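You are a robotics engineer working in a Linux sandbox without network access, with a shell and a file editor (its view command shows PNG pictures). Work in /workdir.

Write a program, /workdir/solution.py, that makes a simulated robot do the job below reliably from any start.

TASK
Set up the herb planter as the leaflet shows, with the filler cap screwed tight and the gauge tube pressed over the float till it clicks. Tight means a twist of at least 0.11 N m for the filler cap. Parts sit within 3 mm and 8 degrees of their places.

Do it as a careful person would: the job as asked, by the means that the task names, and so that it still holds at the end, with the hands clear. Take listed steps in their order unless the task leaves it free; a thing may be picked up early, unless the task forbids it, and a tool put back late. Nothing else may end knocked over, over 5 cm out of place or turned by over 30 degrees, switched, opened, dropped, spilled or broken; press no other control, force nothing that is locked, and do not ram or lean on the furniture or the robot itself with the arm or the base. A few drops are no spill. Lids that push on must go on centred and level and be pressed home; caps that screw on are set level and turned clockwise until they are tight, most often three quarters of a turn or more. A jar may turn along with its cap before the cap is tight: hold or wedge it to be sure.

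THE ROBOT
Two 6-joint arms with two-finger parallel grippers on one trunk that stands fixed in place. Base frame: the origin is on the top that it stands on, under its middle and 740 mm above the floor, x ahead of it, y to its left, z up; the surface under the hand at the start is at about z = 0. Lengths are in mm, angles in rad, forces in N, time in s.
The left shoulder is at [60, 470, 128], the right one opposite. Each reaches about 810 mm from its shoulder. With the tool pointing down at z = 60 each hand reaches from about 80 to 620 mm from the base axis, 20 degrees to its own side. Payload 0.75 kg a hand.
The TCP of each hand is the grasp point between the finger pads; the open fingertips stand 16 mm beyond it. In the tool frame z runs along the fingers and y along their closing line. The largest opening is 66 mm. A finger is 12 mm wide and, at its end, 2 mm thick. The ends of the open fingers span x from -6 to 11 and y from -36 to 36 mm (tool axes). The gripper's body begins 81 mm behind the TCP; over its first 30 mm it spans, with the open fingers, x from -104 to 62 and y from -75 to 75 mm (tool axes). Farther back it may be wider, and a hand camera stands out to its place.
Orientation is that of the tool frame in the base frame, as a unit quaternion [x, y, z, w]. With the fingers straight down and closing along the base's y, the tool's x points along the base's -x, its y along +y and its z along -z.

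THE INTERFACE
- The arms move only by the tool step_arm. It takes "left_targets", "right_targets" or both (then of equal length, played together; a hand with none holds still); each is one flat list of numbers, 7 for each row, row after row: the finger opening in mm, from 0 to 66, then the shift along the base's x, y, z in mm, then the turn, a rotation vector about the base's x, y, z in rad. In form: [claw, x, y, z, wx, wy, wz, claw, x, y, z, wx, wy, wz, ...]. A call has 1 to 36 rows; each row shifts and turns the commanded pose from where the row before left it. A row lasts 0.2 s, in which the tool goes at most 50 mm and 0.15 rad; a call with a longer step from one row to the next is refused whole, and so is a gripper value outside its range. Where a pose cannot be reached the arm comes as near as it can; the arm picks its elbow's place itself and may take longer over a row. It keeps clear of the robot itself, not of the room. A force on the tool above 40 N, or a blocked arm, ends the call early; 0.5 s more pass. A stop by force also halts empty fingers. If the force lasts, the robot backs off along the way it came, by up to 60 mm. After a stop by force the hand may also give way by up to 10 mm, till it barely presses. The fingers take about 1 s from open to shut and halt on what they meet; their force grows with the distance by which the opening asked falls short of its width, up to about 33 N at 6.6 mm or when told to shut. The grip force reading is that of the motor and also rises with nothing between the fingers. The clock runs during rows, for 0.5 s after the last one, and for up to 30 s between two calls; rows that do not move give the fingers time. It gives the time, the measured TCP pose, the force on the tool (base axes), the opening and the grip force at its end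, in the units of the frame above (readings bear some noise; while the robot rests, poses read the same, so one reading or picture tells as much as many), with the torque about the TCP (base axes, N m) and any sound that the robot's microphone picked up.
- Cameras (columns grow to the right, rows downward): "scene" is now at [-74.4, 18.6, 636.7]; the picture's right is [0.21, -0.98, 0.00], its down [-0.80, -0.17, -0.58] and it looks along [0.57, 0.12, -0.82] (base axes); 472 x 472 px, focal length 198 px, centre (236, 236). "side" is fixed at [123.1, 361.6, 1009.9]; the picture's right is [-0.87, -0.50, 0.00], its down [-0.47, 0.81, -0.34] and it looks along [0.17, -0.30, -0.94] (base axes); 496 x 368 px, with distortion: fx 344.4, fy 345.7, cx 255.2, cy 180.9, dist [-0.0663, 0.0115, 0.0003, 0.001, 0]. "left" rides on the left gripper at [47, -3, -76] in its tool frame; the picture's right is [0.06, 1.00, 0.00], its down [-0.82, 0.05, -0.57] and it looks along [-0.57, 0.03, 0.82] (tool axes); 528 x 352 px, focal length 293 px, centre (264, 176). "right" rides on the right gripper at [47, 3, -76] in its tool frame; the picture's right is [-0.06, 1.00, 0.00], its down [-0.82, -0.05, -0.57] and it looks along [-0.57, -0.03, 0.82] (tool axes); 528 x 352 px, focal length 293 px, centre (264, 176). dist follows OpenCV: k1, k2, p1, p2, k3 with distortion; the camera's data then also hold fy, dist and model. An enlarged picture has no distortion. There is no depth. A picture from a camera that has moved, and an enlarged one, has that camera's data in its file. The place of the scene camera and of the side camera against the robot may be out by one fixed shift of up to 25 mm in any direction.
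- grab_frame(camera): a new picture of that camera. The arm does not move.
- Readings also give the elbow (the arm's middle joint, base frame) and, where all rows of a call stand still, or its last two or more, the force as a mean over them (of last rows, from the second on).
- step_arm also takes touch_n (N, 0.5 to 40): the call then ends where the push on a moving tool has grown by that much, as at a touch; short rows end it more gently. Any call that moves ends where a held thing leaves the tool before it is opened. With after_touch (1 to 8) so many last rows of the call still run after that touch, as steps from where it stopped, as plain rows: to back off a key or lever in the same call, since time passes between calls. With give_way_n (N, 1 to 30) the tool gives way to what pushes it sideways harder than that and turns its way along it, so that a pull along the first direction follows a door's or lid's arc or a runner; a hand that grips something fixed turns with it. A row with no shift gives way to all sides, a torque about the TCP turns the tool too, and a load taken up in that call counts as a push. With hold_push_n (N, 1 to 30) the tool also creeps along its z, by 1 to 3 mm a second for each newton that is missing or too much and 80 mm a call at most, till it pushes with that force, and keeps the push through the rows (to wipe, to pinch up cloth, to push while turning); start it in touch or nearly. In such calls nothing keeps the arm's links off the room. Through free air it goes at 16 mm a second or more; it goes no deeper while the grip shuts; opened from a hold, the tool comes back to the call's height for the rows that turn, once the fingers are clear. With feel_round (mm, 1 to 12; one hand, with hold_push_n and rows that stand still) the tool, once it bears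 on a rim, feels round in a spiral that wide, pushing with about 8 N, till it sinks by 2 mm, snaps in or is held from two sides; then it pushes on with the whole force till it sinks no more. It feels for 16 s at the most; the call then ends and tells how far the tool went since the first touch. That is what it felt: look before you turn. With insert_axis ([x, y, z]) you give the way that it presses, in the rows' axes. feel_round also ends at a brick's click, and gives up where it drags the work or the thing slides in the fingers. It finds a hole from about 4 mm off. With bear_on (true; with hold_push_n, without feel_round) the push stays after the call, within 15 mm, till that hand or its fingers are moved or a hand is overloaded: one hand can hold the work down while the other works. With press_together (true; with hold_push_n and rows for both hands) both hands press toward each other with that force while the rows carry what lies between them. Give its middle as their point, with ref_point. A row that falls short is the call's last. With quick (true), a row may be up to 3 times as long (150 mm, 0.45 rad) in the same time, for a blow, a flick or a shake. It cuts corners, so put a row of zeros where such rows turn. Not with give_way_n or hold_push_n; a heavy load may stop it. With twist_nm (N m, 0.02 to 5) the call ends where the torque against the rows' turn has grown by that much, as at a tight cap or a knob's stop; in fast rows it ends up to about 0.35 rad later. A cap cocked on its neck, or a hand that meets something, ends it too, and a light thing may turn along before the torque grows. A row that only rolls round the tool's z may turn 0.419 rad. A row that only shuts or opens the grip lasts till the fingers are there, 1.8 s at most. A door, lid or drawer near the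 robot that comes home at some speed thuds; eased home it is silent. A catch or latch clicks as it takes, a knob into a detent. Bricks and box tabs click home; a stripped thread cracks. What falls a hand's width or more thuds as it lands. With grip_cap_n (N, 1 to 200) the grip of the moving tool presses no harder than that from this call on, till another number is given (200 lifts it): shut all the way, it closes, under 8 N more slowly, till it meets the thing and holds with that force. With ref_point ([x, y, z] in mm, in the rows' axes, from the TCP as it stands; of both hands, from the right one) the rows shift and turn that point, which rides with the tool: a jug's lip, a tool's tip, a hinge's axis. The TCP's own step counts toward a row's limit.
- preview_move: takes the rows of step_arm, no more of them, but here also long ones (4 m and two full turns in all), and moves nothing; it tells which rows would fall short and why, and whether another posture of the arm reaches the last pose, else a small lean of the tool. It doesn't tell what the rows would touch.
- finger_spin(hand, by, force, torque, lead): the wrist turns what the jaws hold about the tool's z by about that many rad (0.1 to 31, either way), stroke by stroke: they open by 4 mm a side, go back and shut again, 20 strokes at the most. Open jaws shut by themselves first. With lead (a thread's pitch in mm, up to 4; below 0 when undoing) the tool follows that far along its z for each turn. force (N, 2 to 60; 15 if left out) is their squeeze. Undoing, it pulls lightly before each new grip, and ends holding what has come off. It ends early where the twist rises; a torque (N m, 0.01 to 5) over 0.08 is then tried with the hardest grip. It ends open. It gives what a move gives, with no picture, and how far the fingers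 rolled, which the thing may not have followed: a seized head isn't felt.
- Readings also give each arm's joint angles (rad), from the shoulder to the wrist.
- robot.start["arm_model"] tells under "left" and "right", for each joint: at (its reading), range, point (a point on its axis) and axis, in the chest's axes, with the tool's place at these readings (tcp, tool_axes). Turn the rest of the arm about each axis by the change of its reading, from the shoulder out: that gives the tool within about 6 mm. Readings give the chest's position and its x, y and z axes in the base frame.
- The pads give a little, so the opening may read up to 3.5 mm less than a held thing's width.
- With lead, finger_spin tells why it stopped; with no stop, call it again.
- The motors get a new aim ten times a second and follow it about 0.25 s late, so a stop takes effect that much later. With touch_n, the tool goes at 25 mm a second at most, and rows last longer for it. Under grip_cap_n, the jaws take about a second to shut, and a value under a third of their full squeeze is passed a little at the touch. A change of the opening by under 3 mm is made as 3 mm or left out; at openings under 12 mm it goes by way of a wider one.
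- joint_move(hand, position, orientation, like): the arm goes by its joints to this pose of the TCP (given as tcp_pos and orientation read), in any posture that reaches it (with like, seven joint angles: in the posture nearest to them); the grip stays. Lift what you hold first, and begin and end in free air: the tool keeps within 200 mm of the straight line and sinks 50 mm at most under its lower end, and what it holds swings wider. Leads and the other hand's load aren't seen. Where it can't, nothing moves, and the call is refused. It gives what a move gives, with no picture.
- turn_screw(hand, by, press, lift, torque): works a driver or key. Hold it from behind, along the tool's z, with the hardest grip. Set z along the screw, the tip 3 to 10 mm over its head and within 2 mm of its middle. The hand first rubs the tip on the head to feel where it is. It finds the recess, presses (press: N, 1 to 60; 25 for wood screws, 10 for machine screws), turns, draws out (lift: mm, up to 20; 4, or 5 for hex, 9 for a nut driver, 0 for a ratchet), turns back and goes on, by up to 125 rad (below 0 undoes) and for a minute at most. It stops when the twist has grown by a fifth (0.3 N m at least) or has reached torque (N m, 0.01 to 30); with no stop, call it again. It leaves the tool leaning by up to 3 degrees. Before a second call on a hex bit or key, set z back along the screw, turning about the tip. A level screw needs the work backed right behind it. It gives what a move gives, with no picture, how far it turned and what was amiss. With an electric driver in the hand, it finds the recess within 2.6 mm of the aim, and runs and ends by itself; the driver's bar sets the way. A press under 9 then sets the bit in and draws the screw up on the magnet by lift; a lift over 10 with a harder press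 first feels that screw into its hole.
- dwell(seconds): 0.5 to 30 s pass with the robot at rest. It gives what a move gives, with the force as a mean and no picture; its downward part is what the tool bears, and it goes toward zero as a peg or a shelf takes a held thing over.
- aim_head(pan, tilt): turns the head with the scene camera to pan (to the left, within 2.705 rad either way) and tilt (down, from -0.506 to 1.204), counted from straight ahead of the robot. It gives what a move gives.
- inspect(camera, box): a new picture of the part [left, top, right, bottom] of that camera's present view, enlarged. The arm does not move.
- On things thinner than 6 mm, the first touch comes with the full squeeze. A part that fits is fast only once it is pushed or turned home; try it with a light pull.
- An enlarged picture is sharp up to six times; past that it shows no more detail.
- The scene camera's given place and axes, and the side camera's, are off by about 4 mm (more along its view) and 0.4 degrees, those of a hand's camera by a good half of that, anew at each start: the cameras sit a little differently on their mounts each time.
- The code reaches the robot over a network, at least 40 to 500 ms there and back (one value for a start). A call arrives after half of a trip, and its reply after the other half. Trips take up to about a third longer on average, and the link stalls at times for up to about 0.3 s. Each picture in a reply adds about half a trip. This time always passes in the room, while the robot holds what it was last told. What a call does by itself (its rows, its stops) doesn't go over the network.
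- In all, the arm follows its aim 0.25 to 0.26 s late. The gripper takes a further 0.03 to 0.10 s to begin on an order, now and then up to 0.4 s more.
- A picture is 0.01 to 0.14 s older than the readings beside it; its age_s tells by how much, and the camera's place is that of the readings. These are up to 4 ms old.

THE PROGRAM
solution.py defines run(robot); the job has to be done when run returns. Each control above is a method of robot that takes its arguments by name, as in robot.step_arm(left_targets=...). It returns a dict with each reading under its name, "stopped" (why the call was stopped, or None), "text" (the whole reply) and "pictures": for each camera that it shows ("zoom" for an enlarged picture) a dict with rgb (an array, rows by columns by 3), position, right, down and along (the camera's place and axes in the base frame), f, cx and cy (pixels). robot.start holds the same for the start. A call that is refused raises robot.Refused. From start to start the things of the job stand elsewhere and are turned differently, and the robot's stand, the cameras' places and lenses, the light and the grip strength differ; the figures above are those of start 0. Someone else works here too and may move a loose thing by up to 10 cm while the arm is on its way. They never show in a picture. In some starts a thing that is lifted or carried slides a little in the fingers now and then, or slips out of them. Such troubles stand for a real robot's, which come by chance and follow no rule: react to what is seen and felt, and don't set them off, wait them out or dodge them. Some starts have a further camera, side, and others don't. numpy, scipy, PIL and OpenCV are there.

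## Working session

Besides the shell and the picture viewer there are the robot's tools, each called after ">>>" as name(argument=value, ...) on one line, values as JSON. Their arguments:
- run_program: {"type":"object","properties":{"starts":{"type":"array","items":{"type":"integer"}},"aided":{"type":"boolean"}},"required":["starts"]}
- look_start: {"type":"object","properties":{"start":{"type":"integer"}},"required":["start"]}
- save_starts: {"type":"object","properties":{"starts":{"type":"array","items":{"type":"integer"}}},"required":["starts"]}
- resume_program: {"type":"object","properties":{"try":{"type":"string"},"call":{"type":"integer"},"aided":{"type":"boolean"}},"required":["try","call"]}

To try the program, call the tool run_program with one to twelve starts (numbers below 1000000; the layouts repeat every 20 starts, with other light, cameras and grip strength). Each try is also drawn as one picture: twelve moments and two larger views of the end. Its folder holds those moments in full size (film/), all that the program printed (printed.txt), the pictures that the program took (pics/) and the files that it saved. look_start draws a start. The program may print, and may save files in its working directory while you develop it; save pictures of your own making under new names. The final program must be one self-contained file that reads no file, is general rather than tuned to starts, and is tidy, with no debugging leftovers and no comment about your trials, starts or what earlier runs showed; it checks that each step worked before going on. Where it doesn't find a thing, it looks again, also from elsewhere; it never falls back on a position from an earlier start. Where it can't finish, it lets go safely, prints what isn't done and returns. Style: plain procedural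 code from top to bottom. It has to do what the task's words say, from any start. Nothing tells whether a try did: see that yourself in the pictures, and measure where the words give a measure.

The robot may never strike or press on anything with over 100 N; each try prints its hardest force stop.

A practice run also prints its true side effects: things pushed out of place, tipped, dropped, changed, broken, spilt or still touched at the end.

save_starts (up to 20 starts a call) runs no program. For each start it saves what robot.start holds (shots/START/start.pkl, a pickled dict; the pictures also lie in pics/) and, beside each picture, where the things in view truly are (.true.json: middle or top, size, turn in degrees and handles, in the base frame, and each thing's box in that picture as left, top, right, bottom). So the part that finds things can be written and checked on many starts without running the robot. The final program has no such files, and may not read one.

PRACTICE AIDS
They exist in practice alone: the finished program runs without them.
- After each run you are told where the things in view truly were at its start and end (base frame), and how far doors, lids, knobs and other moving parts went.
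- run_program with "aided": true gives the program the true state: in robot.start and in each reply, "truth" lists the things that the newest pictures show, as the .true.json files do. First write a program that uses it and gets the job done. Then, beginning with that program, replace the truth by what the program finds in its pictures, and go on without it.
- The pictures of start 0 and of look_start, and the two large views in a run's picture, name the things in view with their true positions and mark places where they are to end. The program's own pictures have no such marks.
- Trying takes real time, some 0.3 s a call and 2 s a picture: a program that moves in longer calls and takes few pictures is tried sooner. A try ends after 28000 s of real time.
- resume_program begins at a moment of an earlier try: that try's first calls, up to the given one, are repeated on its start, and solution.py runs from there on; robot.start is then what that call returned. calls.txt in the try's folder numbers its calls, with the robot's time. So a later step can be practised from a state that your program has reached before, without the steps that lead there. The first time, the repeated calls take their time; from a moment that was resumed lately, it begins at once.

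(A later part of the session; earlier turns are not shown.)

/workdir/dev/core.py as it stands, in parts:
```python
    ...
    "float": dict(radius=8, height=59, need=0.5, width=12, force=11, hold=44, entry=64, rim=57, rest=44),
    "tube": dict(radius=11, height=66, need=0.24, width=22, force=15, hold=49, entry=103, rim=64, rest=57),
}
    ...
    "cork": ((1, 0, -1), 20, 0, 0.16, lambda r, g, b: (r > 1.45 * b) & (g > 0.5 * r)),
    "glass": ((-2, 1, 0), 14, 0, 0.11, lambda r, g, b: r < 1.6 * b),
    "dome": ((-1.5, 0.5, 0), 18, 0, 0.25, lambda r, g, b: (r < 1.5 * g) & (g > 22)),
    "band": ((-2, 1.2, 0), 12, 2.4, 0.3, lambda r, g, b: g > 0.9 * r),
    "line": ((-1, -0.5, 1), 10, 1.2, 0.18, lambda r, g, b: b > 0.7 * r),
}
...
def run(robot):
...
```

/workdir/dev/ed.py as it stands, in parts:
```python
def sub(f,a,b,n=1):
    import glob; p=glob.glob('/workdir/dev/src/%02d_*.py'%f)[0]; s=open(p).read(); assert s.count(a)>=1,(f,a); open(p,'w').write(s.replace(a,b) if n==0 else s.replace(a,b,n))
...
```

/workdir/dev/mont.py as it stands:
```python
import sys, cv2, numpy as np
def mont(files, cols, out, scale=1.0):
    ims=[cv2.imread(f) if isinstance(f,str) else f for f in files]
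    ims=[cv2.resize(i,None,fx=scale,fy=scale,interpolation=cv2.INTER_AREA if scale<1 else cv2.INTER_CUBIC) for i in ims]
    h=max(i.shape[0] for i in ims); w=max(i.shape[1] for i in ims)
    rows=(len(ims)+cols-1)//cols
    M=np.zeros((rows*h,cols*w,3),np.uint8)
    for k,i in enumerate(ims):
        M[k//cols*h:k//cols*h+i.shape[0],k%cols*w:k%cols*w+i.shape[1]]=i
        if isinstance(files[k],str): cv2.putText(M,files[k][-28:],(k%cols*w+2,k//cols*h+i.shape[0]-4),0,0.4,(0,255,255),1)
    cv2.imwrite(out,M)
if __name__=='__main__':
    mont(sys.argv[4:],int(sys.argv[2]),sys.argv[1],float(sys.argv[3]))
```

```bash
cd /workdir; cat dev/src/08*; cat dev/log.py dev/ev.py dev/ds.py dev/sh.py dev/build.sh dev/ed.py
```

```text
# ---------------------------------------------------------------- picking and placing

def other_hand(hand):
    return HANDS[hand == "left"]


def holds(world, hand, thing):
    return -4 < world["arms"][hand]["opening"] - thing["gripped"] < 2.5


def check_grip(world, hand, thing):
    if not holds(world, hand, thing):
        raise Trouble("it is not in the fingers")


def grasp(world, hand, thing, grip):
    """Goes to a thing, looking at it on the way down, and shuts the fingers on it."""
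    arm = world["arms"][hand]
    park(world, other_hand(hand))
    arm["grip"], thing["gripped"] = OPEN, grip_width(thing, grip)
    travel(world, hand, backed_off(thing_pose(world, thing) @ grip, 55))
    for distance, within in ((27, 2.5), (0, 1.5), (0, 1.3)):
        if not look_at(world, hand, thing, 8 if distance else 2):
            raise Trouble("it is not where it was")
        arm["grip"] = min(thing["gripped"] + 22, OPEN)
        settle(world, hand, backed_off(thing_pose(world, thing) @ grip, distance), within=within)
    held = inverse(tool_pose(world, hand)) @ thing_pose(world, thing)
    held[1, 3] -= apply(held, thing["hold"] * UP)[1]
    thing.setdefault("came from", dict(on=None, holder=thing["in_holder"], pose=thing_pose(world, thing)))
    set_grip(world, hand, 0, thing["force"])
    check_grip(world, hand, thing)
    assume(world, thing, hand, held, [0.8, 0.8, 0.6, 0.015, 0.02, 0.015])
    thing["in_holder"] = False


def lift(world, hand, thing):
    thing["turned"] = 0.0
    line(world, hand, shifted(tool_pose(world, hand), 30 * UP), pace=8)
    check_grip(world, hand, thing)
    look_at(world, hand, thing)


def may_have_slid(world, thing, slide, swing):
    """Adds the doubt of a thing sliding between the pads and swinging about them."""
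    swinging = np.append(np.cross([0, 1, 0], own_pose(world, thing)[:3, 3] - PAD), [0, 1, 0])
    loosen(world, thing["slots"], np.c_[slide * np.eye(6)[:, [0, 2]], swing * swinging])


def may_have_touched(world, hand, distance):
    """Adds the doubt of the light planter having moved, and of the arm having bent, at a touch."""
    loosen(world, world["things"]["planter"]["slots"], distance * np.array([1, 1, 0, 0, 0, 0.007]))
    loosen(world, world["arms"][hand]["slots"][PLAY], [0.002] * 6)


def watch(world, hand, thing, seat, cameras):
    """Looks at a held thing over its seat; tells whether the seat is still where it was."""
    planter, there, held = world["things"]["planter"], seat["on"] is None, False
    check_grip(world, hand, thing)
    may_have_slid(world, thing, 0.3, 0.01)
    for camera in cameras:
        there |= bool(seat["on"]) and camera != hand and look_at(world, camera, planter, 8)
        view = take_view(world, camera, thing_pose(world, thing)[:3, 3] + 15 * UP, 60 if camera == hand else 70)
        there |= bool(seat["on"]) and see(world, view, planter)
        held |= see(world, view, thing, 0 if camera == hand else 3)
    if not held:
        may_have_slid(world, thing, 3, 0.1)
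        for camera in cameras:
            look_at(world, camera, thing)
    return there


def over_seat(world, thing, seat):
    """How far a thing's foot is beside a seat, and how far above it."""
    off = thing_pose(world, thing)[:3, 3] - seat_pose(world, seat)[:3, 3]
    return length(off[:2]), off[2]


def seated(world, thing, seat):
    beside, above = over_seat(world, thing, seat)
    deep_enough = min(0.65 * (thing["rim"] - thing["rest"]), 3.5) if seat["on"] else 7
    return thing["fast"] or (beside < 5 and above < deep_enough and lean(thing_pose(world, thing)) < 0.13)


def place(world, hand, thing, seat):
    """Brings a held thing over a seat and lowers it; tells whether it has come to rest there."""
    cost, yaw = best_turn(world, hand, thing, inverse(own_pose(world, thing)), seat)
    if cost == np.inf:
        raise Trouble("the hand can't set it down as it is held")

    def over(height):
        return shifted(seat_pose(world, seat, yaw), height * UP) @ inverse(own_pose(world, thing))

    rise, others = rise_of(thing, seat), ["scene", other_hand(hand)]
    rim = thing["rim"] - thing["rest"] if seat["on"] else rise
    travel(world, hand, aloft(world, hand, over(rise + 14)))
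    if seat["on"] and not any(look_at(world, camera, world["things"]["planter"], 8) for camera in others):
        search(world, world["things"]["planter"])
        return False
    line(world, hand, over(rise + 14))
    if not watch(world, hand, thing, seat, others + [hand]):
        return False
    for height in sorted({rise + 6, max(rim, min(rise, 20)) + 6})[::-1]:
        settle(world, hand, over(height), own_pose(world, thing)[:3, 3], 1.5)
        if not watch(world, hand, thing, seat, [hand]) and not watch(world, hand, thing, seat, others):
            return False
    for height in [rim - 6, -1] if rim > 9 else [-1]:
        line(world, hand, over(height), pace=4, trust=0)
        if over_seat(world, thing, seat)[1] > max(height, 0) + 3.5:
            break
    may_have_touched(world, hand, 0.7)
    watch(world, hand, thing, seat, [other_hand(hand), hand])
    if rim and not seated(world, thing, seat) and over_seat(world, thing, seat)[0] < 4:
        relax(world, hand)
        play(world, hand, [], hold_push_n=4, feel_round=4, insert_axis=[0, 0, -1])
        may_have_touched(world, hand, 2.0)
        watch(world, hand, thing, seat, others + [hand])
    if seated(world, thing, seat):
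        return True
    relax(world, hand)
    lift(world, hand, thing)
    return False


def release(world, hand, thing, seat):
    """Opens the fingers, backs off and looks how the thing has come to rest."""
    frame = thing_pose(world, thing)
    if seat["on"]:
        frame = inverse(thing_pose(world, world["things"]["planter"])) @ frame
    foot = seat["pose"][:3, 3] if seat["on"] else [*frame[:2, 3], seat["pose"][2, 3]]
    relax(world, hand)
    set_grip(world, hand, world["arms"][hand]["opening"] + 12)
    assume(world, thing, seat["on"], upright(foot, heading(frame[:3, 0])), [1.5, 1.5, 2, 0.03, 0.03, 0.03])
    thing["in_holder"] = seat["holder"]
    line(world, hand, backed_off(tool_pose(world, hand), 50), pace=12)
    set_grip(world, hand, OPEN)
    may_have_touched(world, hand, 0.7)
    if not look_all_round(world, thing, (hand, other_hand(hand), "scene") if seat["on"] else (hand,)):
        raise Trouble("it did not stay where it was set")


def screw_tight(world, hand, cap, seat):
    """Turns the cap clockwise, stroke by stroke, till the twist tells that it is tight."""
    arm, planter = world["arms"][hand], world["things"]["planter"]
    relax(world, hand)
    grip = grip_pose(cap, heading(-(inverse(thing_pose(world, planter)) @ tool_pose(world, hand))[:3, 0]), 0)
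    assume(world, cap, "planter", seat["pose"], [1, 1, 3, 0.02, 0.02, 0])
    for _ in range(16):
        stopped = command(world, "finger_spin", hand=hand, by=STROKE, force=15, torque=TWIST, lead=LEAD)
        tight = "torque asked for" in str(stopped)
        cap["turned"] += world["reply"]["fingers rolled"]
        cap["fast"] = tight and cap["turned"] > 1.5 * np.pi
        if tight and not cap["fast"]:
            command(world, "finger_spin", hand=hand, by=-cap["turned"] - STROKE, force=15, lead=-LEAD)
            cap["turned"] = 0.0
        seat["pose"][2, 3] = max(cap["rest"] - LEAD * cap["turned"] / (2 * np.pi), DECK + 1)
        let_be(arm)
        arm["grip"] = cap["width"] + 16
        may_have_touched(world, hand, 1.5)
        for camera in ("scene", other_hand(hand)):
            look_at(world, camera, planter, 10)
        if stopped:
            return
        settle(world, hand, seat_pose(world, seat) @ grip, within=1.5)


def press_home(world, hand, tube, seat):
    """Presses the tube down, righting it and pressing harder each time, till it clicks."""
    arm = world["arms"][hand]
    relax(world, hand)
    set_grip(world, hand, 0)
    for force in (4, 4, 10, 16, 21, 25, 28, 30, 30, 30, 30, 30):
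        if tube["fast"]:
            return
        may_have_touched(world, hand, 0.7)
        watch(world, hand, tube, seat, [other_hand(hand), hand])
        frame = thing_pose(world, tube)
        righted = nudged(frame, np.append([0, 0, 0], np.cross(frame[:3, 2], UP))) @ inverse(own_pose(world, tube))
        push = np.clip(arm["push"] + force - world["reply"][hand + "_wrist_force"][2], force / 2, arm["push"] + 9)
        drive(world, hand, [arm["goal"] + joints_for(world, hand, righted) - arm["joints"]], push)


def done(world, thing):
    if thing["kind"] in ("cap", "tube"):
        return thing["fast"]
    return thing["on"] == "planter" and seated(world, thing, seat_of(thing))


def carry(world, thing):
    """One carry of a part: to its place, or to the table where the other hand takes over."""
    hand, grip, seat = plan_route(world, thing, seat_of(thing))
    grasp(world, hand, thing, grip)
    if not seated(world, thing, seat):
        lift(world, hand, thing)
        if not any(place(world, hand, thing, seat) for _ in range(8)):
            raise Trouble("it does not go down into its place")
    if seat["on"] and thing["kind"] == "cap":
        screw_tight(world, hand, thing, seat)
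    if seat["on"] and thing["kind"] == "tube":
        press_home(world, hand, thing, seat)
    release(world, hand, thing, seat)


def put_down(world, hand, thing):
    """Lets go of a held thing where it stands safely."""
    seat = seat_of(thing)
    if not seated(world, thing, seat):
        seat = thing["came from"] if thing["kind"] == "marker" else free_spot(world, thing)
        if not any(place(world, hand, thing, seat) for _ in range(4)):
            raise Trouble("it can't be set down")
    release(world, hand, thing, seat)


def free_hands(world):
    """Sets down what a hand still holds, and takes both hands aside."""
    for hand in HANDS:
        arm, thing = world["arms"][hand], held_by(world, hand)
        if thing and holds(world, hand, thing):
            put_down(world, hand, thing)
        elif thing:
            assume(world, thing, None, upright([*middle_of(world, thing)[:2], 0], 0), [30, 30, 3, 0, 0, 0])
        if not arm["parked"]:
            set_grip(world, hand, arm["opening"] + 12)
            park(world, hand)


def install(world, thing):
    """Brings a part to its place; where a step fails, finds it anew and tries again."""
    lost = thing["pose"] is None or thing["on"] is not None
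    for _ in range(10):
        try:
            if lost:
                free_hands(world)
                if not thing["fast"]:
                    search(world, thing)
            if done(world, thing):
                return
            carry(world, thing)
            lost = False
        except Trouble as trouble:
            print(f"{thing['name']}: {trouble}")
            lost = True
    raise Trouble(f"the {thing['name']} does not get into its place")


def still_in_place(world, thing):
    """Looks whether a loose part that nothing covers still sits in its place."""
    if thing["kind"] not in ("marker", "cloche"):
        return True
    loosen(world, thing["slots"], [2, 2, 2, 0.05, 0.05, 0.03])
    return look_all_round(world, thing) > 0 and done(world, thing)


def run(robot):
    world = new_world(robot)
    parts = [world["things"][name] for name in STEPS]
    to_do = list(parts)
    try:
        survey(world)
        for hand in HANDS:
            calibrate(world, hand)
        for _ in range(3):
            while to_do:
                install(world, to_do[0])
                to_do.pop(0)
            free_hands(world)
            to_do = [part for part in parts if not still_in_place(world, part)]
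            if not to_do:
                return
    except Trouble as trouble:
        print(trouble)
    print("Not done:", ", ".join(part["name"] for part in to_do))
    try:
        free_hands(world)
    except Trouble as trouble:
        print("The hands are not clear:", trouble)


# ---- dev only: logging
import pickle, traceback
class Logger:
    def __init__(s, robot):
        s.robot, s.start, s.Refused, s.log, s.truth = robot, robot.start, robot.Refused, [], []
    def __getattr__(s, name):
        def call(**k):
            try:
                r = getattr(s.robot, name)(**k)
            except s.robot.Refused as e:
                s.log.append((name, k, str(e))); note("\n%d REFUSED %s" % (len(s.log), e)); raise
            s.log.append((name, k, dict(r, pictures={c: {a: b for a, b in p.items() if a != "rgb"} for c, p in r.get("pictures", {}).items()})))
            s.truth = r.get("truth") or s.truth
            if "camera" in k: note("\n%d %s:" % (len(s.log), k["camera"][0]))
            elif r.get("heard") or r.get("stopped") or "feel_round" in k: note("\n%d !! %s %s %s" % (len(s.log), "feel" * ("feel_round" in k), r.get("heard") or "", (r.get("stopped") or "")[:70]))
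            return r
        return call
TRACE = []
note = TRACE.append
LOG = []
FITS = []
def wrap_dev():
    g = globals(); osee, ofit, oseated, oprint = see, fit_outline, seated, print
    def fit2(*a, **k): FITS.append(ofit(*a, **k)); return FITS[-1]
    def see2(w, v, t, *a, **k):
        FITS.clear(); f0 = inverse(camera_pose(w, v["camera"])) @ thing_pose(w, t); ok = osee(w, v, t, *a, **k); P = thing_pose(w, t); f1 = inverse(camera_pose(w, v["camera"])) @ P
        if any(FITS) or t["on"]:
            note(" %s%s %s %.1f" % ("" if ok else "NO ", t["name"].replace(" marker", "M").replace(" pot", "P").replace("planter", "pl"), "/".join("-" if f is None else "%.2f s%.0f" % (f["support"], f.get("surprise", -1)) for f in FITS), length(f1[:3, 3] - f0[:3, 3])))
            if "hold" in t and ok:
                note(" z%.1f l%.1f" % (P[2, 3], np.degrees(lean(P))))
                loc = apply(inverse(thing_pose(w, w["things"]["planter"])), P[:3, 3]) - seat_of(t)["pose"][:3, 3]
                if length(loc[:2]) < 50: note(" at(%.1f %.1f)" % tuple(loc[:2]))
                c = [x for x in LOG[0].truth if x["name"].endswith(t["kind"])]; m = middle_of(w, t)
                if c: x = min(c, key=lambda x: length(m - x["centre"])); note(" err(%.0f %.0f %.0f) t%s" % (*(m - x["centre"]), x.get("tilt")))
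            note(" |")
        return ok
    def seated2(w, t, seat):
        ok = oseated(w, t, seat); o = over_seat(w, t, seat)
        if o[0] < 40: note("\n%d == %s %s %s beside %.1f above %.1f lean %.1f" % (len(LOG[0].log), t["name"], t["on"], "IN" if ok else "OUT", *o, np.degrees(lean(thing_pose(w, t)))))
        return ok
    def tag(name):
        f = g[name]
        def call(w, *a):
            note("\n%d ## %s %s" % (len(LOG[0].log), name, " ".join(x if isinstance(x, str) else x.get("name", str(x.get("on"))) for x in a if isinstance(x, (str, dict))))); return f(w, *a)
        g[name] = call
    def print2(*a): note("\n%d >> %s" % (len(LOG[0].log), " ".join(map(str, a)))); oprint(*a)
    g.update(fit_outline=fit2, see=see2, seated=seated2, print=print2)
    for name in ("grasp", "place", "release", "search", "press_home", "screw_tight"): tag(name)
job = run
def run(robot):
    L = Logger(robot); LOG.append(L); wrap_dev()
    try:
        job(L)
    except Exception:
        print(traceback.format_exc())
    open("trace.txt", "w").write("".join(TRACE) + "\n")
    pickle.dump(dict(start=robot.start, log=L.log), open("log.pkl", "wb"))
"""ev.py kinds(comma) [runs..]: supports of true and false placements"""
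from tools import *
from multiprocessing import Pool
kinds=None if sys.argv[1]=='all' else sys.argv[1].split(',')
R=load_ds(sys.argv[2:] or [os.path.basename(f)[:-4] for f in sorted(glob.glob('ds/[0-9]*.pkl'))],kinds)
core.borne_out=lambda *a,**k: True
def one(i):
    r=R[i]; w,v,t=fresh(r); c=v['camera']; rng=np.random.default_rng(i)
    if sum(len(x[1]) for x in outline(v,t,r['frame'],screens_for(w,c,t)))<50: return 0,-1,0,0
    if r['truth'] and not any(x['name'].endswith(t['kind']) and length(middle_of(r['world'],r['thing'])-x['centre'])<10 for x in r['truth']): return 0,-1,0,0
    f=fit_near(w,v,t,r['pre']['slack']); d=length(r['before'][:3,3]); neg=[]
    key=(t['kind'],'held' if t['on'] in HANDS else t['on'] or ('table' if t['pose'][2,3]<4 else 'tray'),'scene' if c=='scene' else 'near' if d<260 else 'far')
    if t['on'] not in HANDS:
        for k in range(2):
            a=rng.uniform(0,7); t2=dict(t,pose=shifted(t['pose'],(t['radius']+25)*np.array([np.cos(a),np.sin(a),0]))); g=fit_near(w,v,t2,r['pre']['slack'])
            neg.append(g['support'] if g and g['count']>18 and length(g['frame'][:3,3]-r['frame'][:3,3])>10 else 0)
    return key,(f['support'] if f and f['count']>18 else 0),max(neg+[0]),r['run']+':%d'%r['n']
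if __name__=='__main__':
    G={}
    for k,*x in Pool(2).map(one,range(len(R))):
        if x[0]>=0: G.setdefault(k,[]).append(x)
    for k in sorted(G):
        s=sorted(G[k]); p=np.array([x[0] for x in s]); n=sorted(s,key=lambda x:-x[1]); need=KINDS[k[0]]['need']
        print(*k,len(s),'fail %d'%(p<=need).sum(),'q10 %.2f med %.2f'%tuple(np.percentile(p,[10,50])),' '.join('%s=%.2f'%(x[2],x[0]) for x in s[:3] if x[0]<need+.05),'| neg',' '.join('%s=%.2f'%(x[2],x[1]) for x in n[:2] if x[1]>need-.12))
"""ds.py RUN_START..: saves the part looks of a try as a test set"""
from tools import *
for n in sys.argv[1:]:
    ns,w,recs=replay(rundir(n),quiet=True); out=[]
    for r in recs:
        if 'hold' in r['thing'] and ('zoom' in r['view']['file'] or r['thing']['on'] or r['pre']['slack']):
            r['world'].update(robot=None,reply=None,lens={c:{k:v for k,v in p.items() if k!='rgb'} for c,p in r['world']['lens'].items()}); r['view'].pop('rgb'); out.append(r)
    pickle.dump(out,open(f'ds/{n}.pkl','wb')); print(n,len(out))
"""sh.py cols scale RUN:call[r|c<cue>].. : fit overlays from the test set with the current code (cropped to the middle)"""
from tools import *
ims=[]; C={}
for a in sys.argv[3:]:
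    run,n,mode=re.match(r'(.*):(\d+)(.*)',a).groups(); C[run]=C.get(run) or load_ds([run]); r=[r for r in C[run] if r['n']==int(n)][-1]; w,v,t=fresh(r)
    f=fit_near(w,v,t,r['pre']['slack'])
    if mode[:1]=='c':
        im,ok=cue_images(w,v,mode[1:],0); g=np.clip(128+(im-np.median(im))*25/CUES[mode[1:]][1],0,255); v['rgb']=np.dstack([g*(1-.25*ok),g,g*(1-.25*ok)])/1.3
    im=draw(w,v,[] if mode else [(t,f['frame'] if f else r['before'])],float(sys.argv[2]),1.3)
    cv2.putText(im,'%s %s %s'%(a,v['camera'],f and '%.2f/%d'%(f['support'],f['count'])),(3,15),0,.5,(0,255,255),1); ims.append(im)
mont(ims,int(sys.argv[1]),'/tmp/m.png')
#!/bin/bash
# build.sh [dev tail file]: concatenates dev/src into solution.py (plus an optional dev-only tail)
cd /workdir; cat dev/src/*.py > dev/core.py; cat dev/core.py $@ > solution.py; python3 -m py_compile solution.py
def sub(f,a,b,n=1):
    import glob; p=glob.glob('/workdir/dev/src/%02d_*.py'%f)[0]; s=open(p).read(); assert s.count(a)>=1,(f,a); open(p,'w').write(s.replace(a,b) if n==0 else s.replace(a,b,n))
def func(f,name,text):
    """replaces a top-level function (text may be empty)"""
    import glob,re; p=glob.glob('/workdir/dev/src/%02d_*.py'%f)[0]; s=open(p).read()
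    a=s.index('def %s('%name); m=re.search(r'\n\n\n(?=\S|\Z)|\n\Z',s[a:]); b=a+m.end()
    open(p,'w').write(s[:a]+(text.strip('\n')+m.group() if text else '')+s[b:])
```

```bash
cd /workdir; cat dev/tools.py dev/pic.py dev/show.py dev/rp.py; dev/build.sh dev/log.py; python3 dev/sh.py 3 0.8 18_113:699r 18_113:699cline 18_113:699cglass 2>&1 | tail -3
```

```text
import os; os.environ['OMP_NUM_THREADS']=os.environ['OPENBLAS_NUM_THREADS']='1'
import sys,pickle,json,glob,re; sys.path.insert(0,'/workdir/dev')
import numpy as np, cv2
import core; from core import *
from mont import mont
if os.path.exists('/tmp/m.png'): os.remove('/tmp/m.png')
np.set_printoptions(precision=2,suppress=True,linewidth=200)
class Fake:
    def __init__(s,start): s.start=start
def mkview(pic,cam): return dict(pic,camera=cam,cues={})
def draw(world,view,items,scale=2,gain=1.3):
    im=cv2.resize(np.clip(view['rgb'][:,:,::-1]*gain,0,255).astype('u1'),None,fx=scale,fy=scale,interpolation=cv2.INTER_CUBIC)
    for thing,frame in items:
        tr=outline(view,thing,frame,screens_for(world,view['camera'],thing))
        if not tr: continue
        off,st,_,sc=edges_near(world,view,tr,frame,.8); good=(st>.35)&(np.abs(off)<1.5*sc+.3)
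        for u,g in zip(pixels(view,apply(frame,np.vstack([t[1] for t in tr]))),good):
            cv2.circle(im,tuple(int(v) for v in((u+.5)*scale-.5)*16),int(10*scale),(0,255,0) if g else (255,0,255),-1,cv2.LINE_AA,4)
    return im
def shapefit(make,G,obs,its=6,sd=3.):
    """obs: dicts(world,view,thing,frame,prior,arg,screens); make(G,arg)->pieces"""
    K=list(G); G0=dict(G)
    for o in obs: o.setdefault('f0',o['frame'])
    for it in range(its):
        H=np.eye(len(K))/sd**2; b=H@np.array([G0[k]-G[k] for k in K]); cache={}; sup=[]; groups={}
        for o in obs:
            a=o.get('arg')
            if a not in cache: cache[a]=[make(G,a)]+[make({**G,k:G[k]+.02},a) for k in K]
            th=dict(o['thing'],pieces=cache[a][0]); F=o['frame']; v=o['view']
            tr=outline(v,th,F,o['screens'])
            if not tr: continue
            P=np.vstack([t[1] for t in tr]); N=np.vstack([t[2] for t in tr]); eye=inverse(F)[:3,3]
            full=[np.vstack([piece_outline(p,F,eye)[0] for p in ps if p['cue']]) for ps in cache[a]]
            idx=np.argmin(length(P[:,None]-full[0]),1); u=pixels(v,apply(F,P))
            Jg=np.array([((pixels(v,apply(F,f[idx]))-u)*N).sum(1)/.02 for f in full[1:]]).T
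            reach=[2.5,2,1.5,1.2,.8][min(it,4)]
            off,st,rates,sc=edges_near(o['world'],v,tr,F,reach); sg=sc
            w=np.clip(2*st-.6,0,1)/(1+(off/(sg*reach*2))**2)**2/sg**2*(np.abs(Jg).max(1)<4*v['f']/apply(F,P)[:,2])
            Jc=np.c_[rates[:,:6],Jg]; A=Jc.T@(Jc*w[:,None]); y=Jc.T@(w*off); sup.append(np.mean((st>.35)&(np.abs(off)<1.5*sg))); o['sup']=sup[-1]
            g=o.get('group',id(o))
            if g not in groups:
                S=np.linalg.inv(o['prior']); A[:6,:6]+=S; y[:6]-=S@gap(F,o['f0']); groups[g]=[[o],A,y]
            else: groups[g][0].append(o); groups[g][1]+=A; groups[g][2]+=y
        for _,A,y in groups.values():
            X=A[6:,:6]@np.linalg.inv(A[:6,:6]); H+=A[6:,6:]-X@A[:6,6:]; b+=y[6:]-X@y[:6]
        x=np.linalg.solve(H,b)
        for os_,A,y in groups.values():
            F=nudged(os_[0]['frame'],np.linalg.solve(A[:6,:6],y[:6]-A[:6,6:]@x))
            for o in os_: o['frame']=F
        for k,d in zip(K,x): G[k]+=d
    s=np.sqrt(np.diag(np.linalg.inv(H)))
    print(len(sup),'support',np.round(np.mean(sup),2),' '.join(f'{k}={G[k]:.2f}({e:.2f})' for k,e in zip(K,s)))
    return G
def loadpic(path):
    j=json.load(open(path.replace('.png','.json'))); j['rgb']=cv2.imread(path)[:,:,::-1].copy(); return j
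def truths(s):
    out={}
    for f in glob.glob(f'/workdir/shots/{s}/pics/*.true.json'):
        T=json.load(open(f)); T=T['things'] if isinstance(T,dict) else T
        for t in T: out[(t['name'],*t['centre'])]=t
    return list(out.values())
def errs(w,T):
    out=[]
    for n,t in w['things'].items():
        if t['pose'] is None: out.append(n+' MISSING'); continue
        c=[x for x in T if x['name'].endswith(t['kind']) and (n.split()[0] not in COLOURS or n.split()[0] in x['name'])]
        if c:
            m=middle_of(w,t); x=min(c,key=lambda x:length(m-x['centre'])); out.append('%s %s'%(n,'%.0f,%.0f,%.1f'%(*(m-x['centre'])[:2],thing_pose(w,t)[2,3])))
    return '; '.join(out)
def overlay(w,v,scale=1,gain=1.3):
    return draw(w,v,[(t,seen_from(w,v['camera'],t,w['state'])[0]) for t in w['things'].values() if t['pose'] is not None],scale,gain)
class End(BaseException): pass
class Replay:
    class Refused(Exception): pass
    def __init__(s,d):
        D=pickle.load(open(d+'/log.pkl','rb')); s.start,s.log,s.d,s.n=D['start'],D['log'],d,0
        s.files=[f for f in sorted(glob.glob(d+'/pics/*.png'),key=lambda f:int(f.split('/')[-1].split('_')[0])) if '/000_' not in f]; s.truth={}; s.skips=0
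    def __getattr__(s,name):
        def call(**k):
            if s.n<len(s.log) and name=='step_arm' and s.log[s.n][0]!=name and s.skips<40:
                s.skips+=1; return dict(s.world['reply'],stopped=None)
            while s.n<len(s.log) and name!='step_arm' and s.log[s.n][0]=='step_arm' and s.skips<40:
                s.skips+=1; take_readings(s.world,s.log[s.n][2]); s.n+=1
            if s.n>=len(s.log) or s.log[s.n][0]!=name: raise End(f'diverged at {s.n} {name} of {len(s.log)}')
            r=s.log[s.n][2]; s.n+=1
            if isinstance(r,str): raise s.Refused(r)
            r=dict(r,pictures={c:dict(p,file=s.files[0],rgb=cv2.imread(s.files.pop(0))[:,:,::-1].copy()) for c,p in r['pictures'].items()})
            if r.get('truth'): s.truth=r['truth']
            return r
        return call
def replay(d,src=None,quiet=False,rng=(0,1e9),stop=None):
    """re-runs a try's program on its log; returns ns, world, records (one per see)"""
    import copy
    code=open(src or d+'/solution.py').read().split('# ---- dev only: logging')[0]; ns={}; exec(code,ns); R=Replay(d); recs=[]; W=[]; R.log=R.log[:stop]
    on=lambda: not quiet and rng[0]<=R.n<=rng[1]
    ofit,osee,onew=ns['fit_near'],ns['see'],ns['new_world']; fits=[]; last=[None]
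    def new_world(r): W.append(onew(r)); R.world=W[0]; return W[0]
    def fit_near(*a,**k): fits.append(ofit(*a,**k)); return fits[-1]
    def see(w,v,t,*a,**k):
        fits.clear(); c=v['camera']; pre=dict(state=w['state'].copy(),cov=w['cov'].copy() if 'hold' in t else None,slack=(a+(k.get('slack',0),))[0]); f0=ns['seen_from'](w,c,t,w['state'])[0]; ok=osee(w,v,t,*a,**k); f1=ns['seen_from'](w,c,t,w['state'])[0]
        snap=dict(w,state=w['state'].copy(),cov=None,white=dict(w['white']),things={n:dict(x) for n,x in w['things'].items()},arms={n:dict(x) for n,x in w['arms'].items()})
        recs.append(dict(n=R.n,world=snap,view=dict(v,cues={}),thing=dict(t),frame=f1,before=f0,ok=ok,fit=fits[-1] if fits else None,truth=R.truth,pre=pre))
        if on() and (any(fits) or t['on'] or 'zoom' in v['file']):
            if last[0]!=v['file']: print('\n%d %s:'%(R.n,c),end=''); last[0]=v['file']
            print(' %s%s %s %.1fmm |'%('' if ok else 'NO ',t['name'].replace(' marker','M').replace(' pot','P'),'/'.join('-' if f is None else '%.2f s%.0f'%(f['support'],f.get('surprise',-1)) for f in fits),length(f1[:3,3]-f0[:3,3])),end='')
            if 'hold' in t and ('zoom' in v['file'] or t['on']):
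                c=[x for x in R.truth if x['name'].endswith(t['kind'])]; m=ns['middle_of'](w,t); P=ns['thing_pose'](w,t); print(' z%.1f l%.1f'%(P[2,3],np.degrees(lean(P))),end='')
                loc=apply(inverse(ns['thing_pose'](w,w['things']['planter'])),P[:3,3])
                if abs(loc[0])<150 and abs(loc[1])<60: print(' at',loc[:2].round(1),end='')
                if c: x=min(c,key=lambda x:length(m-x['centre'])); print(' err',(m-x['centre']).round(1),'tilt',x.get('tilt'),end='')
        return ok
    ns.update(new_world=new_world,fit_near=fit_near,see=see,print=lambda *a,**k: on() and print('\n%d>>'%R.n,*a,end=''))
    try: ns['run'](R)
    except End as e: print('\nEND',e)
    if not quiet or R.skips: print('\nskips',R.skips)
    return ns,W[0],recs
def recpic(r,scale=1,gain=1.3,key='frame'):
    im=draw(r['world'],r['view'],[(r['thing'],r[key])],scale,gain); r['view']['cues'].clear()
    cv2.putText(im,'%d %s %s'%(r['n'],r['view']['camera'],r['ok']),(3,15),0,.5,(0,255,255),1); return im

def rundir(d): return d if d.startswith('runs') else '/workdir/runs/%03d_start%s'%(int(d.split('_')[0]),d.split('_')[1])
def load_ds(names,kinds=None):
    out=[]
    for n in names:
        for r in pickle.load(open(f'/workdir/ds/{n}.pkl','rb')):
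            if kinds and r['thing']['kind'] not in kinds: continue
            r['run']=n; out.append(r)
    return out
_sh={}
def fresh(r):
    """world, view, thing of a record, with the current shapes"""
    w=dict(r['world'],state=r['pre']['state'].copy(),cov=r['pre']['cov'].copy()); w['things']={}
    for n,t in r['world']['things'].items():
        if n not in _sh: _sh[n]=shape(t['kind'],n.split()[0])
        w['things'][n]=dict(t,**KINDS[t['kind']],pieces=_sh[n])
    v=dict(r['view'],cues={},rgb=cv2.imread(r['view']['file'])[:,:,::-1].copy())
    return w,v,w['things'][r['thing']['name']]
"""pic.py cols scale RUN:call.. raw pictures"""
from tools import *
ims=[]
for a in sys.argv[3:]:
    d,n=a.split(':'); d=rundir(d); R=Replay(d); k=sum(len(r['pictures']) for _,_,r in R.log[:int(n)-1] if not isinstance(r,str))
    im=cv2.resize(cv2.imread(R.files[k]),None,fx=float(sys.argv[2]),fy=float(sys.argv[2]),interpolation=cv2.INTER_CUBIC); cv2.putText(im,a,(3,15),0,.5,(0,255,255),1); ims.append(im)
mont(ims,int(sys.argv[1]),'/tmp/m.png')
"""show.py cols scale call.. : overlays from the last rp.py"""
from tools import *
import os
recs=pickle.load(open('/tmp/last.pkl','rb')); ims=[]
for a in sys.argv[3:]:
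    rs=[r for r in recs if r['n']==int(a.rstrip('r'))]; r=rs[-1]
    im=draw(r['world'],r['view'],[] if a[-1]=='r' else [(x['thing'],x['frame']) for x in rs],float(sys.argv[2]),1.3); r['view']['cues'].clear()
    cv2.putText(im,'%s %s'%(a,r['view']['camera']),(3,15),0,.5,(0,255,255),1); ims.append(im)
mont(ims,int(sys.argv[1]),'/tmp/m.png')
"""rp.py rundir from to [calls to draw, e.g. 80:cap 82:planter] ; env SRC=solution.py replays the current code"""
from tools import *
import os
d=sys.argv[1]; d=d if d.startswith('runs') else 'runs/%03d_start%s'%(int(d.split('_')[0]),d.split('_')[1])
want=[(int(a.split(':')[0]),(a+':').split(':')[1]) for a in sys.argv[4:]]
ns,w,recs=replay(d,os.environ.get('SRC'),rng=(int(sys.argv[2]),int(sys.argv[3])),stop=max([int(sys.argv[3])]+[n for n,_ in want]))
for r in recs: r['world']['robot']=None
pickle.dump(recs,open('/tmp/last.pkl','wb'))
```

View /tmp/m.png

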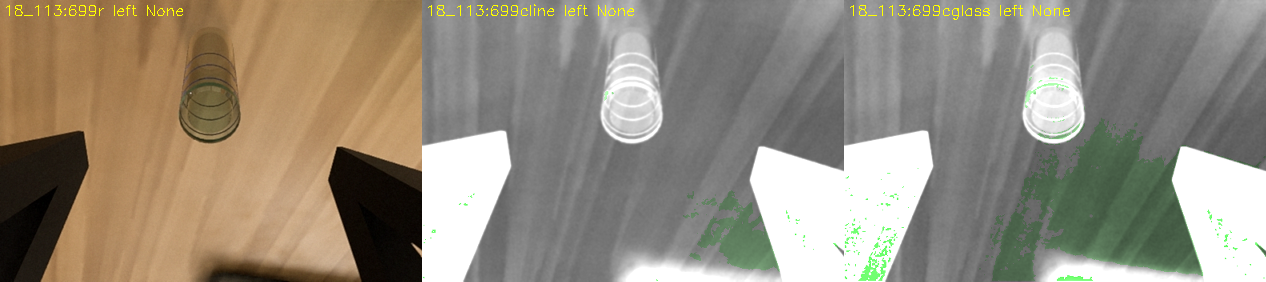

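```bash
cd /workdir; cat > dev/a.py <<'E'
from tools import *
from multiprocessing import Pool
import ev0
E
sed -e 's/^kinds=None.*/kinds=sys.argv[1].split(",")/' dev/ev.py > /dev/null
cat > dev/evc.py <<'E'
"""evc.py kinds 'python code changing core' ... : ev.py for several variants"""
import sys,subprocess
src=open('/workdir/dev/ev.py').read()
for code in sys.argv[2:]:
    print('#',code,flush=True)
    s=src.replace("core.borne_out=",code+"\ncore.borne_out=")
    open('/workdir/dev/_ev.py','w').write(s); subprocess.run(['python3','dev/_ev.py',sys.argv[1]])
E
time python3 dev/evc.py tube "pass" \
"CUES['line']=((-1,-.5,1),10,1.2,.18,lambda r,g,b:b>0.4*r);CUES['glass']=((-2,1,0),14,0,.11,lambda r,g,b:g>0.7*r);CUES['band']=((-2,1.2,0),12,2.4,.3,lambda r,g,b:g>0.8*r)" \
"CUES['line']=((-1,-.3,.6),10,1.2,.18,lambda r,g,b:g>0.8*r);CUES['glass']=((-2,1,0),14,0,.11,lambda r,g,b:g>0.75*r);CUES['band']=((-2,1.2,0),12,2.4,.3,lambda r,g,b:g>0.8*r)"
```

```text
# pass
tube held far 126 fail 4 q10 0.46 med 0.62 14_19:626=0.00 14_5:620=0.00 14_6:551=0.00 | neg 
tube held near 220 fail 0 q10 0.51 med 0.67  | neg 
tube held scene 6 fail 1 q10 0.28 med 0.62 18_107:695=0.00 | neg 
tube planter far 18 fail 0 q10 0.62 med 0.69  | neg 18_103:643=0.40 14_5:643=0.32
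tube planter near 24 fail 0 q10 0.56 med 0.73 18_105:807=0.25 | neg 18_105:807=0.20 18_115:812=0.18
tube planter scene 5 fail 0 q10 0.52 med 0.61  | neg 18_105:809=0.38
tube table near 29 fail 1 q10 0.33 med 0.56 18_113:699=0.17 | neg 18_100:689=0.14
tube tray near 54 fail 0 q10 0.68 med 0.76  | neg 14_5:582=0.29 14_4:515=0.26
# CUES['line']=((-1,-.5,1),10,1.2,.18,lambda r,g,b:b>0.4*r);CUES['glass']=((-2,1,0),14,0,.11,lambda r,g,b:g>0.7*r);CUES['band']=((-2,1.2,0),12,2.4,.3,lambda r,g,b:g>0.8*r)
tube held far 126 fail 3 q10 0.49 med 0.73 14_19:626=0.00 18_107:686=0.00 14_6:551=0.19 | neg 
tube held near 220 fail 0 q10 0.64 med 0.74  | neg 
tube held scene 6 fail 1 q10 0.27 med 0.70 18_107:695=0.00 | neg 
tube planter far 18 fail 0 q10 0.71 med 0.78  | neg 14_4:567=0.42 14_2:688=0.41
tube planter near 24 fail 0 q10 0.60 med 0.75  | neg 18_105:807=0.23 18_115:812=0.22
tube planter scene 5 fail 0 q10 0.55 med 0.62  | neg 18_105:809=0.34
tube table near 29 fail 0 q10 0.74 med 0.78  | neg 18_115:658=0.22 18_107:625=0.16
tube tray near 54 fail 0 q10 0.71 med 0.80  | neg 14_9:510=0.25 18_113:671=0.24
# CUES['line']=((-1,-.3,.6),10,1.2,.18,lambda r,g,b:g>0.8*r);CUES['glass']=((-2,1,0),14,0,.11,lambda r,g,b:g>0.75*r);CUES['band']=((-2,1.2,0),12,2.4,.3,lambda r,g,b:g>0.8*r)
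tube held far 126 fail 3 q10 0.42 med 0.66 14_19:622=0.00 14_19:626=0.00 14_6:551=0.00 | neg 
tube held near 220 fail 0 q10 0.59 med 0.73  | neg 
tube held scene 6 fail 0 q10 0.57 med 0.69  | neg 
tube planter far 18 fail 0 q10 0.66 med 0.75  | neg 14_2:688=0.40 18_103:643=0.39
tube planter near 24 fail 1 q10 0.49 med 0.67 18_105:807=0.21 | neg 18_105:807=0.21
tube planter scene 5 fail 0 q10 0.46 med 0.52  | neg 18_105:809=0.48
tube table near 29 fail 0 q10 0.70 med 0.74  | neg 18_115:658=0.20 18_107:625=0.17
tube tray near 54 fail 0 q10 0.70 med 0.80  | neg 14_2:623=0.25 14_9:510=0.25
real	1m9.060s
user	2m5.169s
sys	0m5.658s
```

```bash
cd /workdir; cd dev; python3 - <<'E'
from ed import *
sub(4,'lambda r, g, b: r < 1.6 * b)','lambda r, g, b: g > 0.7 * r)')
sub(4,'lambda r, g, b: g > 0.9 * r)','lambda r, g, b: g > 0.8 * r)')
sub(4,'lambda r, g, b: b > 0.7 * r),','lambda r, g, b: b > 0.4 * r),')
sub(1,'height=66, need=0.24','height=66, need=0.42')
E
cd ..; dev/build.sh dev/log.py; python3 dev/ev.py cloche; for d in runs/018_*; do echo $d; awk '/## place .* cap/{p=1} /## screw_tight/{p=0} p' $d/trace.txt | grep -E "cap|feel" | cut -c1-150 | head -12; done | head -120
```

```text
cloche held far 230 fail 6 q10 0.52 med 0.69 14_2:455=0.00 14_2:485=0.00 18_115:550=0.00 | neg 
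cloche held near 543 fail 11 q10 0.50 med 0.64 14_19:430=0.25 18_113:520=0.27 14_19:426=0.32 | neg 
cloche held scene 68 fail 6 q10 0.42 med 0.55 18_107:447=0.24 13_18:551=0.28 18_113:413=0.37 | neg 
cloche planter far 112 fail 0 q10 0.57 med 0.66 18_113:529=0.43 | neg 18_111:436=0.54 18_100:784=0.50
cloche planter near 69 fail 0 q10 0.62 med 0.72  | neg 14_6:480=0.32
cloche planter scene 82 fail 0 q10 0.65 med 0.73  | neg 18_115:872=0.38
cloche table near 215 fail 0 q10 0.63 med 0.70 18_113:490=0.46 18_113:474=0.46 18_113:567=0.46 | neg 
cloche table scene 3 fail 0 q10 0.65 med 0.68  | neg 
cloche tray near 162 fail 0 q10 0.61 med 0.68  | neg 
runs/018_start100
47 ## place right cap None
51 s: NO cap  0.0 |
52 l: NO cap  0.0 |
53 r: cap 0.49 s0 0.1 z13.5 l0.3 err(8 1 -1) t1 |
55 r: cap 0.49 s1 0.2 z5.7 l0.2 err(8 1 -1) t1 |
57 l: NO cap  0.0 |
58 r: cap 0.46 s1 0.1 z0.1 l0.1 err(8 2 -1) t1 |
58 == cap right IN beside 1.0 above 0.1 lean 0.1
58 ## release right cap None
63 r: cap 0.70 s8 2.3 z-1.4 l1.8 err(8 2 -1) t0 |
63 ## grasp left cap
68 l: cap 0.80 s9 2.7 z-0.8 l0.8 err(8 1 -1) t0 |
runs/018_start101
48 ## place right cap planter
54 s: pl 0.94 s6 0.1 | NO cap  0.0 |
56 l: pl 0.85 s3 0.1 | cap 0.57 s5 2.5 z73.8 l0.9 at(-0.6 -0.7) err(1 -1 -0) t2 |
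57 r: pl 0.85 s27 2.8 | cap 0.93 s4 0.3 z74.1 l1.4 at(-0.5 -0.0) err(2 -1 0) t2 |
59 r: pl 0.87 s2 0.2 | cap 0.93 s2 0.1 z71.4 l0.3 at(-0.9 0.8) err(2 -1 1) t1 |
62 l: pl 0.90 s2 0.2 | cap 0.80 s2 0.5 z66.1 l0.6 at(-0.5 0.8) err(2 -1 0) t1 |
63 r: pl 0.87 s2 0.8 | cap 0.91 s1 0.1 z66.2 l0.6 at(-0.8 0.6) err(2 -1 0) t1 |
63 == cap right OUT beside 1.0 above 3.8 lean 0.6
65 !! feel  stopped in row 2 (right hand): it sank and bears again, or is held fro
67 s: pl 0.95 s5 0.0 | NO cap  0.0 |
69 l: pl 0.90 s1 0.1 | cap 0.92 s2 0.7 z62.4 l0.3 at(0.6 0.2) err(3 -2 -0) t0 |
70 r: pl 0.84 s3 0.5 | cap 0.90 s2 0.3 z62.5 l0.3 at(0.2 0.0) err(2 -1 -0) t0 |
runs/018_start103
47 ## place right cap planter
53 s: pl 0.94 s2 0.1 | NO cap  0.0 |
55 l: pl 0.82 s11 0.4 | NO cap 0.49 s-1 0.0 |
56 r: pl 0.88 s11 3.0 | cap 0.71 s1 0.1 z78.8 l0.2 at(-0.4 2.7) err(-1 4 -1) t0 |
60 r: pl 0.94 s2 0.2 | cap 0.64 s0 0.1 z70.6 l0.1 at(-0.7 -0.5) err(-2 3 -1) t0 |
63 l: pl 0.84 s8 0.4 | cap 0.77 s2 2.0 z65.3 l0.1 at(-0.2 -1.0) err(-2 3 0) t1 |
64 r: pl 0.92 s5 1.6 | cap 0.69 s0 0.0 z65.0 l0.1 at(0.4 -0.7) err(-2 3 0) t1 |
64 == cap right OUT beside 0.8 above 2.5 lean 0.1
66 !! feel  stopped in row 2 (right hand): it sank and bears again, or is held fro
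68 s: pl 0.93 s2 0.1 | NO cap  0.0 |
70 l: pl 0.85 s8 0.2 | NO cap 0.29 s-1 0.0 |
71 r: pl 0.89 s0 0.4 | cap 0.73 s5 0.4 z56.8 l0.2 at(-3.0 0.4) err(-1 5 -6) t0 |
runs/018_start105
47 ## place right cap None
51 s: NO cap  0.0 |
52 l: cap 0.78 s3 1.7 z16.8 l0.4 err(3 2 -0) t1 |
53 r: cap 0.52 s1 0.1 z16.8 l0.4 err(3 2 -0) t1 |
57 r: cap 0.45 s1 0.1 z4.4 l0.4 err(3 2 -0) t0 |
59 l: cap 0.85 s0 0.4 z1.1 l0.6 err(3 1 -1) t1 |
60 r: cap 0.47 s1 0.1 z1.1 l0.6 err(3 2 -1) t1 |
60 == cap right IN beside 2.9 above 1.1 lean 0.6
60 ## release right cap None
65 r: cap 0.66 s14 5.5 z-0.6 l1.7 err(2 0 -0) t0 |
65 ## grasp left cap
70 l: cap 0.85 s4 1.6 z-0.6 l0.7 err(3 1 -0) t0 |
runs/018_start107
47 ## place right cap None
51 s: NO cap  0.0 |
52 l: cap 0.87 s4 1.3 z12.8 l0.7 err(2 3 -0) t1 |
53 r: NO cap 0.44 s-1 0.0 |
56 r: NO cap 0.40 s-1 0.0 |
57 r: cap 0.63 s8 3.3 z3.1 l8.9 err(2 6 -2) t1 |
59 l: cap 0.83 s9 2.6 z4.0 l7.4 err(3 6 1) t10 |
60 r: cap 0.55 s6 0.5 z3.9 l7.3 err(3 6 1) t10 |
60 == cap right IN beside 0.6 above 3.9 lean 7.3
60 ## release right cap None
65 r: cap 0.67 s1 1.3 z-0.5 l0.5 err(2 4 -0) t0 |
65 ## grasp left cap
runs/018_start108
48 ## place right cap planter
54 s: pl 0.96 s1 0.0 | NO cap  0.0 |
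56 l: pl 0.83 s4 0.1 | cap 0.56 s1 0.8 z82.3 l0.7 at(-0.1 1.6) err(5 -0 0) t0 |
57 r: pl 0.89 s2 0.7 | cap 0.67 s1 0.0 z82.2 l0.7 at(0.3 1.5) err(5 -1 0) t0 |
59 r: pl 0.92 s1 0.1 | cap 0.75 s1 0.1 z71.7 l0.0 at(-1.0 -1.0) err(5 0 -0) t0 |
62 l: pl 0.85 s4 0.0 | NO cap 0.30 s-1 0.0 |
63 r: pl 0.89 s3 0.5 | cap 0.65 s99/0.94 s8 3.4 z62.7 l14.8 at(2.2 -0.5) err(5 0 -1) t20 |
63 == cap right OUT beside 2.3 above 0.4 lean 14.8
65 !! feel  
67 s: pl 0.95 s1 0.0 | NO cap  0.0 |
69 l: pl 0.81 s4 0.1 | NO cap 0.36 s-1 0.0 |
70 r: pl 0.86 s1 0.4 | cap 0.47 s7 0.7 z57.3 l14.3 at(-5.3 -0.1) err(5 3 -6) t0 |
runs/018_start110
49 ## place right cap planter
55 s: pl 0.86 s3 0.0 | NO cap  0.0 |
57 l: pl 0.83 s9 0.1 | cap 0.77 s0 0.3 z74.9 l0.4 at(0.5 0.2) err(-2 -6 0) t0 |
58 r: pl 0.94 s2 0.9 | cap 0.76 s1 0.1 z74.7 l0.5 at(0.9 0.5) err(-1 -7 -0) t0 |
62 r: pl 0.93 s2 0.5 | cap 0.77 s1 0.0 z74.2 l0.4 at(-0.5 -0.3) err(-1 -6 0) t0 |
65 l: pl 0.83 s2 0.1 | cap 0.88 s1 0.6 z62.7 l0.5 at(0.1 -0.1) err(-1 -6 -0) t0 |
66 r: pl 0.91 s2 0.2 | cap 0.72 s1 0.2 z62.7 l0.4 at(0.0 0.0) err(-1 -7 -0) t0 |
66 == cap right IN beside 0.0 above 0.3 lean 0.4
66 == cap right IN beside 0.0 above 0.3 lean 0.4
runs/018_start111
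47 ## place right cap planter
53 s: pl 0.94 s4 0.1 | NO cap - 0.0 |
55 l: pl 0.90 s4 0.2 | cap 0.81 s6 3.0 z84.2 l0.6 at(-0.3 2.9) err(1 -1 0) t1 |
56 r: pl 0.89 s7 0.8 | cap 0.77 s1 0.0 z84.3 l0.6 at(-0.6 2.9) err(1 -1 0) t1 |
58 r: pl 0.93 s5 0.5 | cap 0.72 s1 0.0 z71.1 l0.1 at(0.6 -0.2) err(1 -1 0) t0 |
61 l: pl 0.84 s4 0.2 | cap 0.68 s1 0.3 z62.6 l0.5 at(-0.0 -0.0) err(1 -1 -0) t0 |
62 r: pl 0.91 s1 0.2 | cap 0.74 s1 0.0 z62.5 l0.5 at(0.1 -0.1) err(1 -2 -0) t0 |
62 == cap right IN beside 0.1 above 0.2 lean 0.5
62 == cap right IN beside 0.1 above 0.2 lean 0.5
runs/018_start112
runs/018_start113
47 ## place right cap None
51 s: NO cap  0.0 |
52 l: cap 0.89 s2 1.1 z14.2 l0.4 err(-0 2 -1) t0 |
53 r: cap 0.63 s0 0.1 z14.2 l0.4 err(-0 2 -1) t0 |
55 r: cap 0.62 s1 0.1 z6.4 l0.3 err(-1 2 -0) t1 |
57 l: cap 0.79 s1 0.7 z-0.7 l0.4 err(-1 1 -1) t1 |
58 r: cap 0.60 s0 0.0 z-0.7 l0.3 err(-1 1 -1) t1 |
58 == cap right IN beside 0.8 above -0.7 lean 0.3
58 ## release right cap None
63 r: cap 0.80 s6 0.6 z-0.3 l2.9 err(-0 1 -0) t0 |
63 ## grasp left cap
68 l: cap 0.62 s4 1.6 z-0.0 l1.7 err(-0 1 0) t0 |
runs/018_start115
47 ## place right cap None
51 s: NO cap  0.0 |
52 l: cap 0.93 s3 1.5 z16.2 l0.1 err(-2 -1 -1) t0 |
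53 r: cap 0.75 s1 0.2 z16.3 l0.1 err(-2 -1 -1) t0 |
55 r: cap 0.73 s0 0.1 z6.3 l0.1 err(-2 -1 0) t0 |
57 l: cap 0.88 s0 0.4 z-0.3 l0.3 err(-3 -1 -0) t0 |
58 r: cap 0.62 s0 0.0 z-0.3 l0.4 err(-3 -1 -0) t0 |
```

```bash
cd /workdir; python3 dev/sh.py 3 0.9 18_103:64r 18_103:71r 18_103:71 18_103:63r 18_103:70r 18_107:57r 18_101:63r 18_101:62r 18_100:53r 2>&1 | tail -3
```

```text
(no output)
```

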